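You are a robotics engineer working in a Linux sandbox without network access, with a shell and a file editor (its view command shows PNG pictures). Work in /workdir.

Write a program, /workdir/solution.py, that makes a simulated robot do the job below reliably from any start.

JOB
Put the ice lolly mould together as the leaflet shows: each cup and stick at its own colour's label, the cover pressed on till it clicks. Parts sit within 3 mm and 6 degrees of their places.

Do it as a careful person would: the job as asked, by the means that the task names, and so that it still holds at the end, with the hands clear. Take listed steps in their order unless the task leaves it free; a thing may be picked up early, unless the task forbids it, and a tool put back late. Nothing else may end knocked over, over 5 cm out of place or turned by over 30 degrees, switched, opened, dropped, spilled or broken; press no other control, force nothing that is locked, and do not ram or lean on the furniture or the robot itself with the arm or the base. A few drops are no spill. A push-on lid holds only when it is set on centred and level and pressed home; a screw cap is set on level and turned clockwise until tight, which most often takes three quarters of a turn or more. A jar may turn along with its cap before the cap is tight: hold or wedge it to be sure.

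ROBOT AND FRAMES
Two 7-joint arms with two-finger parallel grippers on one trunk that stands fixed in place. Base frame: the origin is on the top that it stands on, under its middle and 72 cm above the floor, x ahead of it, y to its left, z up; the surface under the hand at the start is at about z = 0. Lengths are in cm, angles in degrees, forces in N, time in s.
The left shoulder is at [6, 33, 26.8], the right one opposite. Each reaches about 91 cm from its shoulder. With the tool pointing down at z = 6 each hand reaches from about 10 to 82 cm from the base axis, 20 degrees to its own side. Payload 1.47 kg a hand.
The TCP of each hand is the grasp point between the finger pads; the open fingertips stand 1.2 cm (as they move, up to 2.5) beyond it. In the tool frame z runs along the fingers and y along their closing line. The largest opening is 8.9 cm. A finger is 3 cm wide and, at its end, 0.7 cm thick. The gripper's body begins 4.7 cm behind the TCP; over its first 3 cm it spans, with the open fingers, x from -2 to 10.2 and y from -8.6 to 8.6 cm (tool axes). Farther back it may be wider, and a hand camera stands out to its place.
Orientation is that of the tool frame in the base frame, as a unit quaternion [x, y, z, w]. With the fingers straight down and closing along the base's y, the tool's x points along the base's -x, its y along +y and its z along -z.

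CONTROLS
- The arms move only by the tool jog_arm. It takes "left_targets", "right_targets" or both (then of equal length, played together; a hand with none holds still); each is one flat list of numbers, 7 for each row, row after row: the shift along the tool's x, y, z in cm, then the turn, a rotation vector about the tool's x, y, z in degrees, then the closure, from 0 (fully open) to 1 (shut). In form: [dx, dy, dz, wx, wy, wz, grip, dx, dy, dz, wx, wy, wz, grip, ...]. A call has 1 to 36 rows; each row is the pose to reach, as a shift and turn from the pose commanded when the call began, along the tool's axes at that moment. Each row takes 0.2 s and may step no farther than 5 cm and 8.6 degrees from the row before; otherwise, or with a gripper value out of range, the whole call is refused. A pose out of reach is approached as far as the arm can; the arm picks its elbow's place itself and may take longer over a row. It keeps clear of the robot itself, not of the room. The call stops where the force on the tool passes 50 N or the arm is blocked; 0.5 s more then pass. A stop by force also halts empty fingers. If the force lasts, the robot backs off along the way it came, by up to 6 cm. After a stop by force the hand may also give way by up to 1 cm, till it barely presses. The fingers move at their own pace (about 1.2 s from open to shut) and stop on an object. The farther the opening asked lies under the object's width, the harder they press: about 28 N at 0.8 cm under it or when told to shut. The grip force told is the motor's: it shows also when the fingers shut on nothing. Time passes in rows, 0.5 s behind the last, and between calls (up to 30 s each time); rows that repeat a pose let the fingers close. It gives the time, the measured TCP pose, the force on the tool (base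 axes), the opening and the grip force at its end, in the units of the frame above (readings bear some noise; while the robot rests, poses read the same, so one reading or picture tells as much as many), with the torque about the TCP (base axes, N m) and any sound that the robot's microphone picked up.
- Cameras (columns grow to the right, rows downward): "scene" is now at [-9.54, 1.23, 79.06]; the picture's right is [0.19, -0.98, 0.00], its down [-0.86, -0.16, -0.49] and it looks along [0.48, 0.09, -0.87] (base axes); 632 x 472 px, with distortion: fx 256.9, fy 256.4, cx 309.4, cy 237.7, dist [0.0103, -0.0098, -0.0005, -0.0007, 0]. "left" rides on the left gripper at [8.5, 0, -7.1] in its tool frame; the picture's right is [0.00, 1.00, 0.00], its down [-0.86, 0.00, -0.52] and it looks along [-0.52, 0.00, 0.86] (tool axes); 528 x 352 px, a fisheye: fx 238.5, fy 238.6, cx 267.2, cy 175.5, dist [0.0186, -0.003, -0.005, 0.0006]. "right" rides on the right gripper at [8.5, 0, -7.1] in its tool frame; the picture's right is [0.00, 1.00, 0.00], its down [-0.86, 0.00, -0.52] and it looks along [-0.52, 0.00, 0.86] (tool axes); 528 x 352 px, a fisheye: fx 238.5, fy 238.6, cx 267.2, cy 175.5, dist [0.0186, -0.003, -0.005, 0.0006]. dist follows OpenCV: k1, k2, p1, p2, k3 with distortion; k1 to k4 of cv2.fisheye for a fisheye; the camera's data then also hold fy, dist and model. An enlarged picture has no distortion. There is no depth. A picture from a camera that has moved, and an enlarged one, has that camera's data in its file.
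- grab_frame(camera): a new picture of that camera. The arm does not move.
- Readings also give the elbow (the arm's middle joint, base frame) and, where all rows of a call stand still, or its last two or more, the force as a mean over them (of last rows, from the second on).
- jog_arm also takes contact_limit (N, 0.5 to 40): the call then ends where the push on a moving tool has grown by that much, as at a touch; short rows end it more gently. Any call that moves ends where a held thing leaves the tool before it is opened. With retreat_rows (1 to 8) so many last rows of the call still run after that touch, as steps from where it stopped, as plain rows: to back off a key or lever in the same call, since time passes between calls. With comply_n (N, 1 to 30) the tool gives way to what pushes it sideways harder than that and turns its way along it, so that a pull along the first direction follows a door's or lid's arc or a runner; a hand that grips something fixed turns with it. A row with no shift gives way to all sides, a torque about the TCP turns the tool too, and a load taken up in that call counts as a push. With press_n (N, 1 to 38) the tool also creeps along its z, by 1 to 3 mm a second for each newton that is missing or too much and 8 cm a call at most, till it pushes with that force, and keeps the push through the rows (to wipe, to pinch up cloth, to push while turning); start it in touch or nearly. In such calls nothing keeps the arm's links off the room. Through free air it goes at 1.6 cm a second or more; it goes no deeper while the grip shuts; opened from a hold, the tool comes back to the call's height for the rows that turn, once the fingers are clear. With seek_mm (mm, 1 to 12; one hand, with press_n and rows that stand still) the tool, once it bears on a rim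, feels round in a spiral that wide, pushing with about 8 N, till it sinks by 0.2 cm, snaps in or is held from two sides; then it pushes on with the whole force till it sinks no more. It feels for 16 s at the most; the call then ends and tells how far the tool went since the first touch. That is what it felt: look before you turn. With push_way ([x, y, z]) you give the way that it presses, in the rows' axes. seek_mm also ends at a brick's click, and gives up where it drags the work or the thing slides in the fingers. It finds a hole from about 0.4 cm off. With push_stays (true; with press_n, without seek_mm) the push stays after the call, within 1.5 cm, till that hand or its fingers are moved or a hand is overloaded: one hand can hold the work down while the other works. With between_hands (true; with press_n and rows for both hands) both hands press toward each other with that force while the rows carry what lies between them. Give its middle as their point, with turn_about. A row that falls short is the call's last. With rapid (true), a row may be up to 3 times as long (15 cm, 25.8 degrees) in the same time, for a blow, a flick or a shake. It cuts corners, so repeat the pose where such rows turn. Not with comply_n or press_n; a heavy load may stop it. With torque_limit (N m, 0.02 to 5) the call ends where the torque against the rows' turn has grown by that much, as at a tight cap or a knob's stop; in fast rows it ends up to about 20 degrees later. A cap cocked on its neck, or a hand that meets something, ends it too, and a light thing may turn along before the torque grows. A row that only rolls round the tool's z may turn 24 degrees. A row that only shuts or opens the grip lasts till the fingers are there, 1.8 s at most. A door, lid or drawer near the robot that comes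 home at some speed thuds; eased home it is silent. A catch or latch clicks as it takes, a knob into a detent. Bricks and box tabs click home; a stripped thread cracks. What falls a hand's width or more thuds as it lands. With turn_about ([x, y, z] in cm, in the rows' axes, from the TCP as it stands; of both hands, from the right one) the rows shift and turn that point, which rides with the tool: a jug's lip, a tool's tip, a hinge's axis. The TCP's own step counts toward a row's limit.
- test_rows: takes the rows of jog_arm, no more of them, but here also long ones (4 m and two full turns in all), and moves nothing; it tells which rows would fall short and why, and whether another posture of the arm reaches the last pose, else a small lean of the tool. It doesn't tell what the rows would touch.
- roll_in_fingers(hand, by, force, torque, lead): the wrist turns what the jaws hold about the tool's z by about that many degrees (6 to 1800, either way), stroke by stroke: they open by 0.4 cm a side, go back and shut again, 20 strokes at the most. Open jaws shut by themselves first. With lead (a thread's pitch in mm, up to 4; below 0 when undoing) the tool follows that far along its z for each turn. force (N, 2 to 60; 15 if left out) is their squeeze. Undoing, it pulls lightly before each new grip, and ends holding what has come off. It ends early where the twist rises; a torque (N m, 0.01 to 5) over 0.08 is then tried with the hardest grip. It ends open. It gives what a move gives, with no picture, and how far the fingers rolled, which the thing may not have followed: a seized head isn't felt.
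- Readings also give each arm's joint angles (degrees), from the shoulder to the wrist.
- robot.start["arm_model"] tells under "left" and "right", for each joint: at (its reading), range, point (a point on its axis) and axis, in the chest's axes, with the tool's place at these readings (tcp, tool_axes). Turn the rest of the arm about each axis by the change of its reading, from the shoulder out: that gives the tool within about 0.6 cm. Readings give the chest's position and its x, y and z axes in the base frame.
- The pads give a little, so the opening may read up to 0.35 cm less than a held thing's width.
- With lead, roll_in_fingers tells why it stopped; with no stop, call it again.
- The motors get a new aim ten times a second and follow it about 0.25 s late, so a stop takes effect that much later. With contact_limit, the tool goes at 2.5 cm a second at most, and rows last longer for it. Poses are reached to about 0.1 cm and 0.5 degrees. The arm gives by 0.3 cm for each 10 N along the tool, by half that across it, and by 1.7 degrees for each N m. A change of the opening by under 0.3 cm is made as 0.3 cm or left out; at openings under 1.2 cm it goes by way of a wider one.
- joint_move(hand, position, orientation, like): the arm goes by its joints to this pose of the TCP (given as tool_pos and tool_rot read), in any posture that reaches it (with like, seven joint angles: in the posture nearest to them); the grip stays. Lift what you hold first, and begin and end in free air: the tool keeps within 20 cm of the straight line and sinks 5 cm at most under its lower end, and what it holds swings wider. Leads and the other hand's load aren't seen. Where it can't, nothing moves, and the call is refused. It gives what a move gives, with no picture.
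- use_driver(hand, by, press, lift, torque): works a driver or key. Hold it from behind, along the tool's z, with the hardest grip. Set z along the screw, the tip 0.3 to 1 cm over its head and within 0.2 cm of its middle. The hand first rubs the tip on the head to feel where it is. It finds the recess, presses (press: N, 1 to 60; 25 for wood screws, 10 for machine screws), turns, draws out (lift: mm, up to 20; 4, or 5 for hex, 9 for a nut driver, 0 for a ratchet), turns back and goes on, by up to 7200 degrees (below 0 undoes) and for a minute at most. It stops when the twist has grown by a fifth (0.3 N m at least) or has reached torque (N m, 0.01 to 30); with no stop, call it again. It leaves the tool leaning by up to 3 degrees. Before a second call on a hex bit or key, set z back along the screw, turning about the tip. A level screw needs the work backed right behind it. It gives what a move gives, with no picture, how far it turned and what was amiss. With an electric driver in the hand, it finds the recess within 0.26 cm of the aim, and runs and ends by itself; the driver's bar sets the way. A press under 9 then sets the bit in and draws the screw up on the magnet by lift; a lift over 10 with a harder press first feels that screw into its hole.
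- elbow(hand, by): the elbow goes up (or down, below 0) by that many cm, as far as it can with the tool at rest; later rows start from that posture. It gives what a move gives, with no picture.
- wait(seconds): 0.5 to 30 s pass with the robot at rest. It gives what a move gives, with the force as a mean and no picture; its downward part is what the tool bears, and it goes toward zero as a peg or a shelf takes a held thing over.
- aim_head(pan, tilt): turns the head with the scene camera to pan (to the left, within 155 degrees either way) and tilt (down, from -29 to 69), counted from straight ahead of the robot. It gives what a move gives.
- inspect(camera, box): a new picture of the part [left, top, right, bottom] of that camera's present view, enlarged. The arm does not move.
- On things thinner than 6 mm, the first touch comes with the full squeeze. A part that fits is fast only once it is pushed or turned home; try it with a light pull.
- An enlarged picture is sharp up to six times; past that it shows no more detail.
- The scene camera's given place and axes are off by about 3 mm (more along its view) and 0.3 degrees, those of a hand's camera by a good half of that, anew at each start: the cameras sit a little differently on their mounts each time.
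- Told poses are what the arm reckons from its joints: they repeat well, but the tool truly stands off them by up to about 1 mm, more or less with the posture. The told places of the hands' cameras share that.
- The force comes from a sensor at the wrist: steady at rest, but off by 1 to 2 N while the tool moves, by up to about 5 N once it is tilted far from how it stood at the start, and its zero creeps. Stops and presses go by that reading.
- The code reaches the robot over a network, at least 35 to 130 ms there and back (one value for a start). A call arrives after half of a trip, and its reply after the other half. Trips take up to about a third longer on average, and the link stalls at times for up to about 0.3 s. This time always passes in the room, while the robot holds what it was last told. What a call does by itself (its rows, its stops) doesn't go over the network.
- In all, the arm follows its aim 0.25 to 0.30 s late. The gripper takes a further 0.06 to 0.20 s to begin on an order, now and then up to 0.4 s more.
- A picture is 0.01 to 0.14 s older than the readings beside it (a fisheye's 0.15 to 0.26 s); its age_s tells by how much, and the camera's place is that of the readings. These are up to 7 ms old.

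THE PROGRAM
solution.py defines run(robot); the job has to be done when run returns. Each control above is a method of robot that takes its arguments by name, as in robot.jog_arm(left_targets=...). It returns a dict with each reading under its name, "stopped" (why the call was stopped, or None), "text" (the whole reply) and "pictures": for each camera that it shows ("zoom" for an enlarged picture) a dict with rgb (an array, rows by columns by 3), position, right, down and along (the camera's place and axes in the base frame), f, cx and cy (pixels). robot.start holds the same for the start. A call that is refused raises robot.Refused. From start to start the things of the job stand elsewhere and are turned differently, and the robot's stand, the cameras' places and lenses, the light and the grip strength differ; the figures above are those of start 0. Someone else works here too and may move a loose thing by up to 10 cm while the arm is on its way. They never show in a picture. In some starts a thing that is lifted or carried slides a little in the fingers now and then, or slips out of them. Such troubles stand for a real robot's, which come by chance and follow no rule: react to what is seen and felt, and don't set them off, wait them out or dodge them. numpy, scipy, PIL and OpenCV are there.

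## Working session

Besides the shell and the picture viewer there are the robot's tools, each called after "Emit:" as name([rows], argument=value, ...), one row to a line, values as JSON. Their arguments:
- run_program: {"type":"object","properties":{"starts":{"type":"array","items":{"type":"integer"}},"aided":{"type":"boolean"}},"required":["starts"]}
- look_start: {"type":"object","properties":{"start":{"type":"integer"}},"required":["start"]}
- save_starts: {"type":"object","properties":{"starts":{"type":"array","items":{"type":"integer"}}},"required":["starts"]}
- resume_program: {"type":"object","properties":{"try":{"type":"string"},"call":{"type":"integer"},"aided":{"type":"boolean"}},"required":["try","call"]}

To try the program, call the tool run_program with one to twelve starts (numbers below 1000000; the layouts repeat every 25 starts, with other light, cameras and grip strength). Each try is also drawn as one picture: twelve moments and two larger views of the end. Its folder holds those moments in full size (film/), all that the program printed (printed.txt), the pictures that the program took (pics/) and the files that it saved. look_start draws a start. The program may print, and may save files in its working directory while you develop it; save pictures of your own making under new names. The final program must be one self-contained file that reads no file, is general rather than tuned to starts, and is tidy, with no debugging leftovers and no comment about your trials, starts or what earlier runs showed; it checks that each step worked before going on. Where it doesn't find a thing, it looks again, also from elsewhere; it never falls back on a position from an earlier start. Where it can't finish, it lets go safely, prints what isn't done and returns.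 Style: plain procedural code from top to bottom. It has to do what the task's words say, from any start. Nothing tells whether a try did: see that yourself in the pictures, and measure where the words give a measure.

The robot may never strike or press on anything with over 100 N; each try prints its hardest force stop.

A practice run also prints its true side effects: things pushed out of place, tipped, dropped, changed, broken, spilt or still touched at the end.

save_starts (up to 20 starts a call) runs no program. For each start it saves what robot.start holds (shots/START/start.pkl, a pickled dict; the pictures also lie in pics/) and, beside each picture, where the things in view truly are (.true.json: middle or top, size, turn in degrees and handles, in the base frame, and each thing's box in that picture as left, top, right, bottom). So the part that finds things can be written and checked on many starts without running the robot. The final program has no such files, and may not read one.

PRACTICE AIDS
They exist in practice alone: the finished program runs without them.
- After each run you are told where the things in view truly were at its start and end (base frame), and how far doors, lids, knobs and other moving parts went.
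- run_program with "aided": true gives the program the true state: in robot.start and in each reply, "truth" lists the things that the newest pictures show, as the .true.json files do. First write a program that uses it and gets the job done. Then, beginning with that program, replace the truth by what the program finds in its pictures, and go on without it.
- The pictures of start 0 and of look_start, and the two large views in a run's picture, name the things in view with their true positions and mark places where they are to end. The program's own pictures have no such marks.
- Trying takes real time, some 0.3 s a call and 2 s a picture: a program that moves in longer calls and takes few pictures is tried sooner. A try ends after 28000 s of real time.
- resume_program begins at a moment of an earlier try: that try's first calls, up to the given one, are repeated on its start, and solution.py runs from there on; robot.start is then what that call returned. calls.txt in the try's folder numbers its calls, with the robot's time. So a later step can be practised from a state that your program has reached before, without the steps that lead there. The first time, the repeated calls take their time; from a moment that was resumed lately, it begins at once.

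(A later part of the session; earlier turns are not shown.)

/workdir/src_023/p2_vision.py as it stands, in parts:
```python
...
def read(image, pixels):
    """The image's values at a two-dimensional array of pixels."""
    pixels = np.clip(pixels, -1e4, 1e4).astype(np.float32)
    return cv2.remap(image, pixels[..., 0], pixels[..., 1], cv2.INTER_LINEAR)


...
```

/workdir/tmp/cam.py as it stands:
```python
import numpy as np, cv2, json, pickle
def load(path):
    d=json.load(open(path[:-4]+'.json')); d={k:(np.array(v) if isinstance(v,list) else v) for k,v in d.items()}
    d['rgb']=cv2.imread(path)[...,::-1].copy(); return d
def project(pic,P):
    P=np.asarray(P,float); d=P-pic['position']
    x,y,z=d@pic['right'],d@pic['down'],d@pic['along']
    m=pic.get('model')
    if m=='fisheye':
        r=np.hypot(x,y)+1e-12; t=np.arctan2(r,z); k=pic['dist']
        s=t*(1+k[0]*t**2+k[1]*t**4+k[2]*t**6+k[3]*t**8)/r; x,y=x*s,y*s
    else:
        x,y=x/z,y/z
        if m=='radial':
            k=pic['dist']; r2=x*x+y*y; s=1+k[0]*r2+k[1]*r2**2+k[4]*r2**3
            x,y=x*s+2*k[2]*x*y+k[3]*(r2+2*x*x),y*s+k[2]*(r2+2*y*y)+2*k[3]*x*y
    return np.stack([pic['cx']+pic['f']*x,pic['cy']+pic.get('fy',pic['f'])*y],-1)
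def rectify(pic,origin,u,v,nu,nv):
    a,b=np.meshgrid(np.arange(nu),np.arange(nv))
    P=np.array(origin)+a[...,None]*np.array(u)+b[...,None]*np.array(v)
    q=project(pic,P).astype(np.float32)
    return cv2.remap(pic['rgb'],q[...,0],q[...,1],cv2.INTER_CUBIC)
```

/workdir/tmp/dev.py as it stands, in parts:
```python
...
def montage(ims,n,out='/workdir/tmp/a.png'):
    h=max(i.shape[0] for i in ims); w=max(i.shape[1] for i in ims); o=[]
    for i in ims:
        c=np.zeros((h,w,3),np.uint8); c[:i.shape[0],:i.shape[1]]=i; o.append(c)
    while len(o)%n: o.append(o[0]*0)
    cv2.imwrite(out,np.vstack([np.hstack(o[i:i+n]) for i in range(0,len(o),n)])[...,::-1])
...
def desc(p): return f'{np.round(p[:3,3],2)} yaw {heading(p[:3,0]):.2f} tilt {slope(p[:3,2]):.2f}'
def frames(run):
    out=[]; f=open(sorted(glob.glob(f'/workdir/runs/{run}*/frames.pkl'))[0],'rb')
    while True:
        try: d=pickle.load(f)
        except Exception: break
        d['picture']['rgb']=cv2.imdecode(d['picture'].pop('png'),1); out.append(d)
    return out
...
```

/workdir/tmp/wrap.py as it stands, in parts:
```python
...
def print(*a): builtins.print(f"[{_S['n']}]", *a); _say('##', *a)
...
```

```bash
cd /workdir && ls runs | tail -20 && cat tmp/dev.py && cat tmp/wrap.py && cat tmp/drop2.py && cat tmp/lg.sh && cat tmp/ed.py
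```

```text
017_start39
017_start43
023_start103
023_start104
023_start106
023_start139
023_start158
023_start163
023_start169
023_start175
023_start181
023_start195
023_start24
023_start37
024_start200
024_start202
024_start206
024_start208
024_start213
024_start219
import sys,json,pickle,glob,time,os
sys.path.insert(0,'/workdir/tmp')
for f in sorted(glob.glob('/workdir/src/p[0-9]*.py')): exec(compile(open(f).read(),f,'exec'))
from cam import load, rectify
def truth_things(s):
    T={}
    for c in ['scene','left','right']:
        for t in json.load(open(f'/workdir/shots/{s}/pics/000_{c}.true.json'))['things']: T[t['name']]=t
    return true_poses(T.values())
def true_poses(things):
    out={}
    for t in things:
        w=t['name'].split(); kind=w[-1]; name=(w[0]+' '+kind) if kind in('cup','stick') else 'wood stand' if kind=='stand' else kind
        out[name]=shift(*t['centre'])@turn(z=t['yaw'])@turn(y=-t['tilt'])@shift(z=-t['size'][2]/2)
        if t['tilt']==0: out[name][2,3]=t['foot_top_z'][0]
    return out
def start_of(s): return pickle.load(open(f'/workdir/shots/{s}/start.pkl','rb'))
def draw_hulls(im,pic,shape,pose,col=(0,255,255),k=1):
    for s in shape['solids']:
        px=(project(pic,carry(pose,s['points']))+.5)*k-.5
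        cv2.polylines(im,[np.round(cv2.convexHull(px.astype(np.float32))*16).astype(np.int32)],True,col,1,cv2.LINE_AA,4)
    for l in shape['loops']:
        cv2.polylines(im,[np.round(((project(pic,carry(pose,l))+.5)*k-.5)*16).astype(np.int32)],True,col,1,cv2.LINE_AA,4)
def montage(ims,n,out='/workdir/tmp/a.png'):
    h=max(i.shape[0] for i in ims); w=max(i.shape[1] for i in ims); o=[]
    for i in ims:
        c=np.zeros((h,w,3),np.uint8); c[:i.shape[0],:i.shape[1]]=i; o.append(c)
    while len(o)%n: o.append(o[0]*0)
    cv2.imwrite(out,np.vstack([np.hstack(o[i:i+n]) for i in range(0,len(o),n)])[...,::-1])
def show_fit(pic,shape,pose,colour=None,others=(),k=1):
    im=cv2.resize(pic['rgb'],None,fx=k,fy=k,interpolation=cv2.INTER_CUBIC)
    pts,out,rim=edge_points(pic,shape,pose,others)
    if len(pts)==0: return im
    px=project(pic,carry(pose,pts)); n=project(pic,carry(pose,pts+.01*out))-px; n/=np.linalg.norm(n,axis=1,keepdims=True)
    off,cl=edge_offsets(pic,px,n,3,colour,rim)
    for p,o,c,nn in zip(px,off,cl,n):
        col=(0,255,255) if abs(o)<1.5 and c>.3 else (255,0,0) if c>.3 else (0,0,255)
        cv2.circle(im,tuple(np.round(((p+.5)*k-.5)*16).astype(int)),16,col,-1,cv2.LINE_AA,4)
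    return im
def tool_of(pic):
    R=np.stack([pic['right'],pic['down'],pic['along']],1); C=np.array([[0,1,0],[-.8557,0,-.5175],[-.5175,0,.8557]]).T
    T=np.eye(4); T[:3,:3]=R@C.T; T[:3,3]=pic['position']-T[:3,:3]@[8.5,0,-7.1]; return T
def desc(p): return f'{np.round(p[:3,3],2)} yaw {heading(p[:3,0]):.2f} tilt {slope(p[:3,2]):.2f}'
def frames(run):
    out=[]; f=open(sorted(glob.glob(f'/workdir/runs/{run}*/frames.pkl'))[0],'rb')
    while True:
        try: d=pickle.load(f)
        except Exception: break
        d['picture']['rgb']=cv2.imdecode(d['picture'].pop('png'),1); out.append(d)
    return out
def restore(d):
    for g,k in ((things,'things'),(loads,'loads'),(places,'places'),(now,'now'),(rig,'rig')):
        g.clear(); g.update(d[k])
    mounted[:]=d['mounted']; lost.clear(); lost.update(d['lost']); sounds[:]=d['sounds']; askew.clear(); askew.update(d.get('askew',()))
    return d['picture']

# ================= development wrapper =================
import pickle, time, traceback, builtins
_log = open('log.txt', 'w'); _frames = open('frames.pkl', 'wb'); _S = {'n': 0, 'pic': 0, 'truth': {}, 'last': None}
def _say(*a): builtins.print(*a, file=_log, flush=True)
def print(*a): builtins.print(f"[{_S['n']}]", *a); _say('##', *a)
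def _true(items):
    out = {}
    for t in items or []:
        w = t['name'].split(); kind = w[-1]
        name = (w[0] + ' ' + kind) if kind in ('cup', 'stick') else 'wood stand' if kind == 'stand' else kind
        out[name] = shift(*t['centre']) @ turn(z=t['yaw']) @ turn(y=-t['tilt']) @ shift(z=-t['size'][2] / 2)
        if t['tilt'] == 0: out[name][2, 3] = t['foot_top_z'][0]
    return out
def _d(p): return 'None' if p is None else f'({p[0,3]:.2f} {p[1,3]:.2f} {p[2,3]:.2f} yaw {heading(p[:3,0]):.1f} tilt {slope(p[:3,2]):.1f})'
def _err(name, pose):
    t = _S['truth'].get(name)
    if t is None or pose is None: return ''
    e = (pose @ shift(z=4.2))[:3, 3] - (t @ shift(z=4.2))[:3, 3] if kind_of(name) in ('cup', 'stick') else pose[:3, 3] - t[:3, 3]
    return f'err {e[0]:.2f} {e[1]:.2f} {e[2]:.2f} ang {apart(nearest_way_round(pose, t), t)[1]:.1f} truetilt {slope(t[:3,2]):.0f}'
_call = call
def call(control, **arguments):
    _S['n'] += 1; t0 = time.time()
    try: r = _call(control, **arguments)
    except Blocked as e:
        h = arguments.get('hand'); _say(_S['n'], 'REFUSED', control, h, h and joints(h).round().astype(int).tolist(), '->', np.round(arguments.get('like', [])).astype(int).tolist(), np.round(arguments.get('position', []), 1), str(e)[20:80]); raise
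    if 'truth' in r and control in ('grab_frame', 'inspect'): _S['truth'] = _true(r['truth'])
    hand = arguments.get('hand') or ('left' if 'left_targets' in arguments else 'right' if 'right_targets' in arguments else None)
    if hand:
        extra = ''
        if control == 'joint_move': extra = f"dq {np.abs(joints(hand) - arguments['like']).max():.0f}"
        if 'contact_limit' in arguments: extra = 'guarded'
        if control == 'joint_move':
            c = shift(*arguments['position']); c[:3, :3] = Rotation.from_quat(arguments['orientation']).as_matrix()
        else:
            row = arguments[hand + '_targets'][-7:]; c = _S.get(hand, tool(hand)) @ shift(*row[:3]) @ turn(*row[3:6])
        if r['stopped']: c = tool(hand)
        _S[hand] = c
        if apart(tool(hand), c)[0] > 0.15 or apart(tool(hand), c)[1] > 0.8: extra += f" off {(tool(hand) - c)[:3, 3].round(2)} {turn_of(tool(hand) @ inverse(c)).round(1)}"
        _say(f"{_S['n']} t{now['time_s']:.0f} {control} {hand} {_d(tool(hand))} w {width(hand)} F {now[hand + '_wrist_force']} q {joints(hand).round().astype(int).tolist()} {extra}",
             (r['stopped'] or '')[:70], [l for l in r['text'].splitlines() if l.startswith('heard')] or '')
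    return r
_take = take_picture
def take_picture(camera, centre=None, radius=0.0):
    p = _take(camera, centre, radius); _S['pic'] += 1
    _say(f"{_S['n']} picture #{_S['pic']} {camera} {'zoom' if centre is not None else 'wide'} f {p['f']:.0f}")
    q = {k: v for k, v in p.items() if k != 'rgb'}; q['png'] = cv2.imencode('.png', p['rgb'])[1]
    pickle.dump({'n': _S['n'], 'camera': camera, 'picture': q, 'things': things, 'loads': loads, 'mounted': mounted, 'places': places, 'lost': lost, 'askew': askew, 'sounds': sounds,
                 'now': {k: v for k, v in now.items() if k not in ('pictures',)}, 'truth': _S['truth'],
                 'rig': {k: v for k, v in rig.items() if k not in ('robot', 'lenses')}}, _frames); _frames.flush()
    return p
_locate = locate
def locate(picture, name):
    t0 = time.time(); _S['in'] = 1; pose, share = _locate(picture, name); _S['in'] = 0
    if share > 0.3 or name == _S.get('name'): _say(f'      locate {name} {_d(pose)} share {share:.2f} {_err(name, pose)} {time.time() - t0:.1f}s')
    return pose, share
_refit = refit
def refit(picture, name, pose, reach, freely=False):
    new, share = _refit(picture, name, pose, reach, freely)
    if not _S.get('in'): _say(f'      refit {name} {_d(new)} share {share:.2f} moved {apart(new, pose)[0]:.2f} {apart(new, pose)[1]:.1f} {_err(name, new)}')
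    return new, share
_fit = fit
def fit(picture, shape, pose, frame, spread, colour=None, others=(), reach=0.6):
    new, share = _fit(picture, shape, pose, frame, spread, colour, others, reach)
    if spread[0] not in (3, 0.7):
        step = inverse(pose) @ new
        _say(f'      fit {colour} {_d(new)} share {share:.2f} step {step[:3,3].round(2)} {turn_of(step).round(1)}', _err(_S.get('name'), new))
    return new, share
_la = locate_askew
def locate_askew(picture, name, views):
    t0 = time.time(); _S['in'] = 1; pose, share = _la(picture, name, views); _S['in'] = 0
    _say(f'      ASKEW {name} views {len(views)} {_d(pose)} share {share:.2f} {_err(name, pose)} {time.time() - t0:.1f}s'); return pose, share
def _wrap(fn):
    f = globals()[fn]
    def g(*a):
        if fn == 'mount': _S['name'] = a[0]
        _say(f'--- {fn}', *[x for x in a if isinstance(x, str)]); return f(*a)
    globals()[fn] = g
for _f in ('mount', 'pick_up', 'hand_over', 'put_in', 'set_down', 'survey', 'press_cover', 'check_place', 'find_places', 'check_grip'): _wrap(_f)
_run = run
def run(robot):
    t0 = time.time(); _S['truth'] = _true(robot.start.get('truth'))
    pickle.dump(robot.start, open('start.pkl', 'wb'))
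    try: _run(robot)
    except Exception: _say(traceback.format_exc()); print('CRASH', traceback.format_exc().splitlines()[-1])
    _say('places', {k: v[0, 3] for k, v in places.items()})
    print('mounted', len(mounted), 'pictures', _S['pic'], 'real', round(time.time() - t0), 'sim', now['time_s'])

# ================= drop test: like the real slips, during the lift or the first stretch of travel =================
_dropped = set(); _put_in = put_in
DROP = {'cup': 1.0, 'cover': 1.0, 'stick': 1.0}
def put_in(hand):
    name, held = loads[hand]
    rnd = _S.setdefault('rnd', np.random.default_rng(int(abs(things['rack'][0, 3]) * 1e4)))
    if name not in _dropped and rnd.uniform() < DROP[kind_of(name)]:
        _dropped.add(name)
        u = 0 if rnd.uniform() < 0.35 else rnd.uniform(0.1, 0.9)
        here = tool(hand) @ held; step = (things['rack'] @ places[name] - here)[:3, 3] * [1, 1, 0]
        ok = u == 0 or start_way(hand, [[shift(*step * u) @ shift(*here[:3, 3]) @ turn(z=yaw) @ shift(*-here[:3, 3]) @ tool(hand)] for yaw in rnd.uniform(-50, 50, 4)], width(hand) + PLAY) is not None
        if ok:
            del loads[hand]; things[name] = shift(*(tool(hand) @ held)[:2, 3]); lost.add(name)
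            v = tool(hand)[:3, :3].T @ (unit(step) * 1.5 if u else np.array([0, 0, 0.8]))
            c = rig[hand]['closure'] = float(np.clip(1 - (width(hand) + 1.5) / OPEN, 0, 1))
            call('jog_arm', **{hand + '_targets': np.ravel([[*v * k, 0, 0, 0, c] for k in (1, 2, 3)]).tolist()}); rig[hand]['aim'] = tool(hand)
            raise Setback(f'TEST DROP of the {name} at u={u:.1f}')
    _dropped.add(name)
    return _put_in(hand)
#!/bin/sh
# lg.sh run pattern lines [skip]
grep -m1 -B${4:-0} -A$3 -- "$2" /workdir/runs/$1*/log.txt | cut -c1-250 | sed 's/ truetilt 0//; s/stopped in row \([0-9]*\) ([a-z ]*): the force on the tool changed.*/TOUCH row \1/; s/ *$//'
def sub(f,a,b):
    f={'1':'src/p1_shapes.py','2':'src/p2_vision.py','3':'src/p3_finding.py','4':'src/p4_arms.py','5':'src/p5_looking.py','6':'src/p6_task.py'}.get(f,f)
    s=open('/workdir/'+f).read(); assert s.count(a)==1,(f,a,s.count(a)); open('/workdir/'+f,'w').write(s.replace(a,b))
```

```bash
cd /workdir && cp -r src src_024 && for s in 213 202 206 219; do echo "=== $s"; cat runs/024_start$s/printed.txt | cut -c1-170 | head -60; done; ls runs/024_start213
```

```text
=== 213
[20] Trying again: TEST DROP of the yellow cup at u=0.4.
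[63] Trying again: TEST DROP of the purple cup at u=0.5.
[115] Trying again: the green cup has slipped out of the fingers.
[149] Trying again: TEST DROP of the green cup at u=0.8.
[170] Trying again: the green cup has slipped out of the fingers.
[229] Trying again: TEST DROP of the orange cup at u=0.5.
[283] Trying again: TEST DROP of the cover at u=0.0.
[293] Trying again: the cover is not where it was.
[303] Trying again: the cover is not where it was.
[312] Trying again: the cover is not where it was.
[321] Trying again: the cover is not where it was.
[330] Trying again: the cover is not where it was.
[339] Trying again: the cover is not where it was.
[349] Trying again: the cover is not where it was.
[359] Trying again: the cover is not where it was.
[368] Trying again: the cover or a thing near it has been moved.
[371] Trying again: the cover is not where it was.
[381] Trying again: the cover is not where it was.
[392] Trying again: the cover is not where it was.
[402] Trying again: the cover is not where it was.
[413] Trying again: the cover is not where it was.
[427] Giving up: the cover has been moved. Not in place: cover, yellow stick, purple stick, green stick, orange stick
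[431] mounted 4 pictures 124 real 1187 sim 872.4
=== 202
[21] Trying again: TEST DROP of the yellow cup at u=0.2.
[80] Trying again: TEST DROP of the purple cup at u=0.0.
[133] Trying again: TEST DROP of the green cup at u=0.6.
[173] Trying again: TEST DROP of the orange cup at u=0.0.
[209] Trying again: the right arm was stopped on its way: None.
[210] Trying again: the orange cup has slipped out of the fingers.
[223] Trying again: the orange cup is not where it was.
[237] Trying again: the orange cup has been moved.
[244] Trying again: the orange cup has been moved.
[256] Trying again: the orange cup has been moved.
[268] Trying again: the orange cup has been moved.
[272] Trying again: the orange cup or a thing near it has been moved.
[275] Trying again: the orange cup or a thing near it has been moved.
[285] Trying again: the orange cup has been moved.
[334] Trying again: TEST DROP of the cover at u=0.0.
[343] Trying again: the cover is not where it was.
[353] Trying again: the cover is not where it was.
[364] Trying again: the cover is not where it was.
[374] Trying again: the cover is not where it was.
[384] Trying again: the cover is not where it was.
[394] Trying again: the cover is not where it was.
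[405] Trying again: the cover is not where it was.
[420] Trying again: the cover has been moved.
[424] Trying again: the cover is not where it was.
[434] Trying again: the cover is not where it was.
[444] Trying again: the cover is not where it was.
[457] Trying again: the cover has been moved.
[465] Trying again: the cover is not where it was.
[476] Trying again: the cover is not where it was.
[486] Giving up: the cover is not where it was. Not in place: cover, yellow stick, purple stick, green stick, orange stick
[488] mounted 4 pictures 133 real 1252 sim 954.4
=== 206
[20] Trying again: TEST DROP of the yellow cup at u=0.0.
[78] Trying again: TEST DROP of the purple cup at u=0.3.
[99] Trying again: the purple cup has slipped out of the fingers.
[160] Trying again: TEST DROP of the green cup at u=0.5.
[241] Trying again: TEST DROP of the orange cup at u=0.5.
[262] Trying again: the fingers met something on their way to the orange cup.
[267] Trying again: the orange cup or a thing near it has been moved.
[270] Trying again: the orange cup or a thing near it has been moved.
[320] Trying again: the fingers met something on their way to the cover.
[338] Trying again: the cover has to be gripped anew to pass it on.
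[358] Trying again: TEST DROP of the cover at u=0.7.
[368] Trying again: the cover is not where it was.
[379] Trying again: the cover is not where it was.
[390] Trying again: the cover is not where it was.
[403] Trying again: the cover is not where it was.
[414] Trying again: the cover is not where it was.
[425] Trying again: the cover is not where it was.
[437] Trying again: the cover is not where it was.
[450] Trying again: the cover is not where it was.
[465] Trying again: the cover is not where it was.
[477] Trying again: the cover is not where it was.
[488] Trying again: the cover is not where it was.
[500] Trying again: the cover is not where it was.
[512] Giving up: the cover is not where it was. Not in place: cover, yellow stick, purple stick, green stick, orange stick
[517] mounted 4 pictures 125 real 1327 sim 1002.6
=== 219
[23] Trying again: the yellow cup has slipped out of the fingers.
[54] Trying again: TEST DROP of the yellow cup at u=0.0.
[112] Trying again: TEST DROP of the purple cup at u=0.6.
[149] Trying again: TEST DROP of the green cup at u=0.0.
[200] Trying again: the orange cup has slipped out of the fingers.
[229] Trying again: TEST DROP of the orange cup at u=0.0.
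[249] Trying again: the fingers closed to 5.11 cm on the orange cup.
[260] Trying again: the orange cup has slipped out of the fingers.
[320] Trying again: TEST DROP of the cover at u=0.9.
[383] Trying again: the rack has been moved.
[453] Trying again: the cover does not sit in its place.
[502] Trying again: the cover or a thing near it has been moved.
[502] Trying again: neither hand can get at the cover.
[553] Trying again: the cover is not where it was.
[620] Trying again: the cover does not sit in its place.
[623] Trying again: the cover is not where it was.
[672] Trying again: the cover is not where it was.
[705] Trying again: the cover is not where it was.
[755] Trying again: neither hand can get at the cover.
[811] Trying again: the cover is not where it was.
[865] Trying again: the cover is nowhere to be seen.
[893] Trying again: the cover is not where it was.
[947] Trying again: the cover is nowhere to be seen.
[998] Giving up: neither hand can get at the cover. Not in place: cover, yellow stick, purple stick, green stick, orange stick
[1000] mounted 4 pictures 271 real 1967 sim 1762.0
calls.txt
film
film.png
frames.pkl
log.txt
pics
printed.txt
solution.py
start.pkl
```

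```bash
cd /workdir && grep -n -A70 -B14 "TEST DROP of the cover" runs/024_start213/log.txt | cut -c1-220
```

```text
574-274 t517 jog_arm right (27.34 2.89 16.47 yaw 92.4 tilt 180.0) w 7.56 F [0.5, -0.1, 0.3] q [46, -5, 13, 134, 1, 51, -34]   
575-275 picture #65 right wide f 238
576-      locate cover (27.20 2.78 -0.02 yaw -87.3 tilt 0.0) share 0.89 err -0.10 -0.12 -0.02 ang 0.3 truetilt 0 0.8s
577-      locate rack (40.33 -3.76 0.05 yaw -100.5 tilt 0.2) share 0.78 err 0.03 -0.06 0.05 ang 0.6 truetilt 0 1.1s
578-276 t520 jog_arm right (27.20 2.78 13.04 yaw 92.4 tilt 179.8) w 7.56 F [0.7, 0.2, 0.3] q [46, -2, 13, 137, 1, 45, -34]   
579-277 t523 jog_arm right (27.17 2.81 7.46 yaw 92.4 tilt 179.8) w 7.56 F [0.7, -0.1, 0.4] q [46, 5, 13, 139, -2, 36, -32] guarded  
580-278 picture #66 right zoom f 290
581-      refit cover (27.17 2.83 -0.00 yaw -87.3 tilt 0.0) share 0.97 moved 0.06 0.0 err -0.13 -0.07 -0.00 ang 0.3 truetilt 0
582-      refit cover (27.17 2.83 -0.00 yaw -87.3 tilt 0.0) share 0.98 moved 0.06 0.0 err -0.13 -0.07 -0.00 ang 0.3 truetilt 0
583-279 t524 jog_arm right (27.17 2.82 7.49 yaw 92.4 tilt 180.0) w 7.56 F [0.7, 0.0, 0.5] q [46, 5, 13, 139, -2, 36, -32]   
584-280 t526 jog_arm right (27.14 2.84 2.94 yaw 92.4 tilt 179.8) w 7.56 F [1.0, -0.2, 0.4] q [52, 12, 7, 140, -3, 28, -31] guarded  
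585-281 t528 jog_arm right (27.12 2.84 2.96 yaw 92.4 tilt 179.8) w 5.6 F [0.8, -0.1, 1.7] q [52, 12, 7, 140, -3, 28, -31]   
586-282 t530 jog_arm right (27.09 2.84 17.48 yaw 92.4 tilt 179.8) w 5.6 F [0.8, -0.4, -0.4] q [51, -6, 8, 133, 1, 53, -34]   
587-283 t532 jog_arm right (27.11 2.78 19.90 yaw 92.4 tilt 179.8) w 7.04 F [0.8, -0.1, 0.1] q [51, -8, 8, 131, 1, 57, -34]   ['heard: thud']
588:## Trying again: TEST DROP of the cover at u=0.0.
589---- mount cover
590---- survey cover
591-284 t534 joint_move right (47.28 -17.85 43.11 yaw 53.6 tilt 179.6) w 7.04 F [0.5, -0.2, 0.0] q [16, -4, 4, 88, 1, 96, -34] dq 0  
592-285 t537 joint_move right (35.73 -43.77 61.07 yaw 14.0 tilt 179.7) w 7.04 F [0.9, -0.2, 0.0] q [-4, 0, -16, 45, 0, 135, -34] dq 16  
593-286 picture #67 scene zoom f 729
594-287 picture #68 scene zoom f 678
595-288 picture #69 scene zoom f 694
596-      locate rack (40.20 -3.76 0.04 yaw -100.4 tilt 0.3) share 0.81 err -0.10 -0.06 0.04 ang 0.4 truetilt 0 0.5s
597-      locate rack (40.26 -3.78 0.04 yaw -100.8 tilt 0.3) share 0.86 err -0.04 -0.08 0.04 ang 0.8 truetilt 0 0.5s
598-      locate rack (40.27 -3.77 0.04 yaw -100.8 tilt 0.3) share 0.83 err -0.03 -0.07 0.04 ang 0.8 truetilt 0 0.5s
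599-      locate wood stand (33.70 -30.90 -0.02 yaw -126.8 tilt 0.0) share 0.91  0.3s
600-      locate wood stand (33.71 -30.90 -0.01 yaw -126.9 tilt 0.0) share 0.90  0.2s
601-      locate cover (39.19 -4.36 7.04 yaw 78.2 tilt 0.3) share 0.42 err 9.49 -7.06 5.09 ang 179.8 truetilt 180 0.2s
602-      locate cover (29.03 2.59 -0.02 yaw -91.5 tilt 0.0) share 0.68 err -0.67 -0.11 -1.97 ang 180.0 truetilt 180 0.4s
603-      locate cover (29.03 2.60 -0.02 yaw -91.5 tilt 0.0) share 0.68 err -0.67 -0.10 -1.97 ang 180.0 truetilt 180 0.4s
604-      locate yellow stick (35.30 -28.94 0.50 yaw 52.8 tilt 0.0) share 1.00 err -0.10 -0.14 -0.10 ang 0.2 truetilt 0 0.2s
605-      locate yellow stick (35.31 -28.94 0.50 yaw 52.9 tilt 0.0) share 1.00 err -0.08 -0.14 -0.10 ang 0.1 truetilt 0 0.4s
606-      locate yellow stick (52.19 -0.88 0.60 yaw 88.2 tilt 0.0) share 0.59 err 16.79 27.92 -0.00 ang 35.2 truetilt 0 0.2s
607-      locate purple stick (32.63 -51.35 2.72 yaw 90.9 tilt 104.3) share 0.88  0.2s
608-      locate purple stick (32.63 -51.37 2.72 yaw 90.5 tilt 104.3) share 0.89  0.2s
609-      locate green stick (38.13 -24.84 0.60 yaw 53.0 tilt 0.0) share 1.00 err -0.27 -0.04 0.00 ang 0.0 truetilt 0 0.2s
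610-      locate green stick (38.15 -24.85 0.60 yaw 52.8 tilt 0.0) share 1.00 err -0.25 -0.04 -0.00 ang 0.2 truetilt 0 0.3s
611-      locate orange stick (32.30 -32.98 0.49 yaw 52.4 tilt 0.0) share 0.98 err -0.10 -0.18 -0.11 ang 0.6 truetilt 0 0.2s
612-      locate orange stick (32.31 -32.97 0.49 yaw 52.4 tilt 0.0) share 0.98 err -0.09 -0.17 -0.11 ang 0.6 truetilt 0 0.2s
613---- pick_up cover
614-289 t548 joint_move left (46.92 29.60 49.30 yaw 70.9 tilt 178.5) w 4.44 F [0.4, 0.6, -0.4] q [8, -4, -3, 77, 1, 107, 75] dq 4 off [-0.05  0.11  0.1 ] [-0.1  0.2 -0.1]  
615-290 t550 joint_move left (43.92 11.37 33.21 yaw 79.1 tilt 178.4) w 4.44 F [0.1, 0.0, 0.1] q [24, -8, 4, 109, 2, 79, 107] dq 1  
616-291 t552 joint_move left (29.00 2.63 16.43 yaw 88.3 tilt 179.9) w 4.44 F [0.5, 0.6, 0.0] q [38, -12, 14, 141, 4, 51, 138] dq 2  
617-292 t554 jog_arm left (29.00 2.53 16.42 yaw 88.3 tilt 179.9) w 7.56 F [0.3, 0.7, 0.0] q [38, -12, 15, 141, 4, 51, 138]   
618-293 picture #70 left wide f 238
619-      locate cover (29.62 2.99 -0.03 yaw -92.5 tilt 0.0) share 0.49 err -0.08 0.29 -1.98 ang 180.0 truetilt 180 0.4s
620-## Trying again: the cover is not where it was.
621---- mount cover
622---- survey cover
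623-294 t557 joint_move left (43.91 11.15 33.10 yaw 110.1 tilt 179.0) w 7.56 F [0.4, 0.6, 0.3] q [19, -8, 10, 109, 2, 79, 138] dq 0  
624-295 t558 joint_move left (46.95 29.24 49.22 yaw 133.8 tilt 179.1) w 7.56 F [0.3, 0.5, -0.2] q [7, -4, -2, 77, 1, 107, 139] dq 8  
625-296 t560 joint_move left (35.63 43.72 61.16 yaw 158.2 tilt 179.8) w 7.56 F [0.6, 0.5, -0.4] q [-5, 0, -14, 45, 0, 135, 138] dq 15  
626-297 picture #71 scene zoom f 729
627-298 picture #72 scene zoom f 678
628-299 picture #73 scene zoom f 694
629-      locate rack (40.27 -3.79 0.03 yaw -100.8 tilt 0.3) share 0.81 err -0.03 -0.09 0.03 ang 0.8 truetilt 0 0.5s
630-      locate rack (40.29 -3.78 0.04 yaw -100.9 tilt 0.3) share 0.86 err -0.01 -0.08 0.04 ang 0.9 truetilt 0 0.6s
631-      locate rack (40.31 -3.78 0.03 yaw -100.9 tilt 0.3) share 0.86 err 0.01 -0.08 0.03 ang 1.0 truetilt 0 0.5s
632-      locate wood stand (33.69 -30.90 -0.00 yaw -126.8 tilt 0.0) share 0.89  0.3s
633-      locate wood stand (33.71 -30.90 -0.01 yaw -126.9 tilt 0.0) share 0.89  0.2s
634-      locate cover (39.21 -4.35 7.04 yaw -100.5 tilt 0.3) share 0.37 err 9.51 -7.05 5.09 ang 179.8 truetilt 180 0.2s
635-      locate cover (29.05 2.59 -0.02 yaw -91.6 tilt 0.0) share 0.66 err -0.65 -0.11 -1.97 ang 180.0 truetilt 180 0.4s
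636-      locate cover (29.04 2.60 -0.02 yaw -91.6 tilt 0.0) share 0.70 err -0.66 -0.10 -1.97 ang 180.0 truetilt 180 0.4s
637-      locate yellow stick (35.31 -28.96 0.48 yaw 52.5 tilt 0.0) share 1.00 err -0.09 -0.16 -0.12 ang 0.5 truetilt 0 0.2s
638-      locate yellow stick (35.32 -28.95 0.48 yaw 53.1 tilt 0.0) share 1.00 err -0.08 -0.15 -0.12 ang 0.1 truetilt 0 0.4s
639-      locate yellow stick (52.21 -0.87 0.60 yaw 89.3 tilt 0.0) share 0.61 err 16.81 27.93 -0.00 ang 36.3 truetilt 0 0.2s
640-      locate purple stick (32.63 -51.36 2.72 yaw 90.8 tilt 104.3) share 0.89  0.2s
641-      locate purple stick (32.64 -51.38 2.72 yaw 90.6 tilt 104.3) share 0.87  0.3s
642-      locate green stick (38.13 -24.85 0.60 yaw 53.3 tilt 0.0) share 1.00 err -0.27 -0.05 0.00 ang 0.3 truetilt 0 0.2s
643-      locate green stick (38.14 -24.84 0.60 yaw 53.0 tilt 0.0) share 0.98 err -0.26 -0.04 0.00 ang 0.0 truetilt 0 0.3s
644-      locate orange stick (32.30 -32.99 0.48 yaw 52.7 tilt 0.1) share 0.98 err -0.10 -0.19 -0.12 ang 0.3 truetilt 0 0.2s
645-      locate orange stick (32.31 -32.98 0.48 yaw 52.7 tilt 0.1) share 0.98 err -0.08 -0.18 -0.12 ang 0.3 truetilt 0 0.3s
646---- pick_up cover
647-300 t572 joint_move right (49.05 -18.14 41.47 yaw 51.9 tilt 178.8) w 7.04 F [0.9, -0.1, 0.3] q [14, -2, 4, 89, 1, 93, -34] dq 1  
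648-301 t574 joint_move right (29.04 2.56 16.42 yaw 88.4 tilt 179.8) w 7.04 F [0.6, -0.3, 0.2] q [33, -4, 24, 132, 2, 52, -33] dq 1  
649-302 t575 jog_arm right (29.06 2.57 16.44 yaw 88.4 tilt 179.9) w 7.56 F [0.8, -0.2, 0.1] q [33, -4, 24, 132, 2, 52, -33]   
650-303 picture #74 right wide f 238
651-      locate cover (29.37 2.83 -0.03 yaw -91.3 tilt 0.0) share 0.54 err -0.33 0.13 -1.98 ang 180.0 truetilt 180 1.0s
652-## Trying again: the cover is not where it was.
653---- mount cover
654---- survey cover
655-304 t578 joint_move right (49.04 -18.24 41.41 yaw 51.5 tilt 179.2) w 7.56 F [0.6, -0.4, 0.3] q [14, -2, 5, 89, 1, 93, -33] dq 7  
656-305 t580 joint_move right (35.76 -43.80 61.07 yaw 13.0 tilt 179.9) w 7.56 F [0.5, -0.3, 0.2] q [-6, 0, -14, 45, 0, 135, -33] dq 14  
657-306 picture #75 scene zoom f 729
658-307 picture #76 scene zoom f 678
```

```bash
cd /workdir && cat > tmp/v1.py <<'E'
exec(open('tmp/dev.py').read())
ims=[]
for run,after in (('024_start213',290),('024_start202',340),('024_start206',365)):
    F=[d for d in frames(run) if d['n']>=after and d['camera']!='scene']
    d=F[0]; ims.append(d['picture']['rgb']); print(run,d['n'],desc(d['truth']['cover']) if 'cover' in d['truth'] else None)
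    F=[d for d in frames(run) if d['n']>=after-10 and d['camera']=='scene']
    ims.append(F[1]['picture']['rgb'])
montage(ims,2)
E
python tmp/v1.py
```

```text
024_start213 293 [29.7   2.7   1.95] yaw 89.00 tilt 180.00
024_start202 343 [21.3   7.7   1.95] yaw 124.00 tilt 180.00
024_start206 368 [26.2   7.2   1.95] yaw -171.00 tilt 180.00
```

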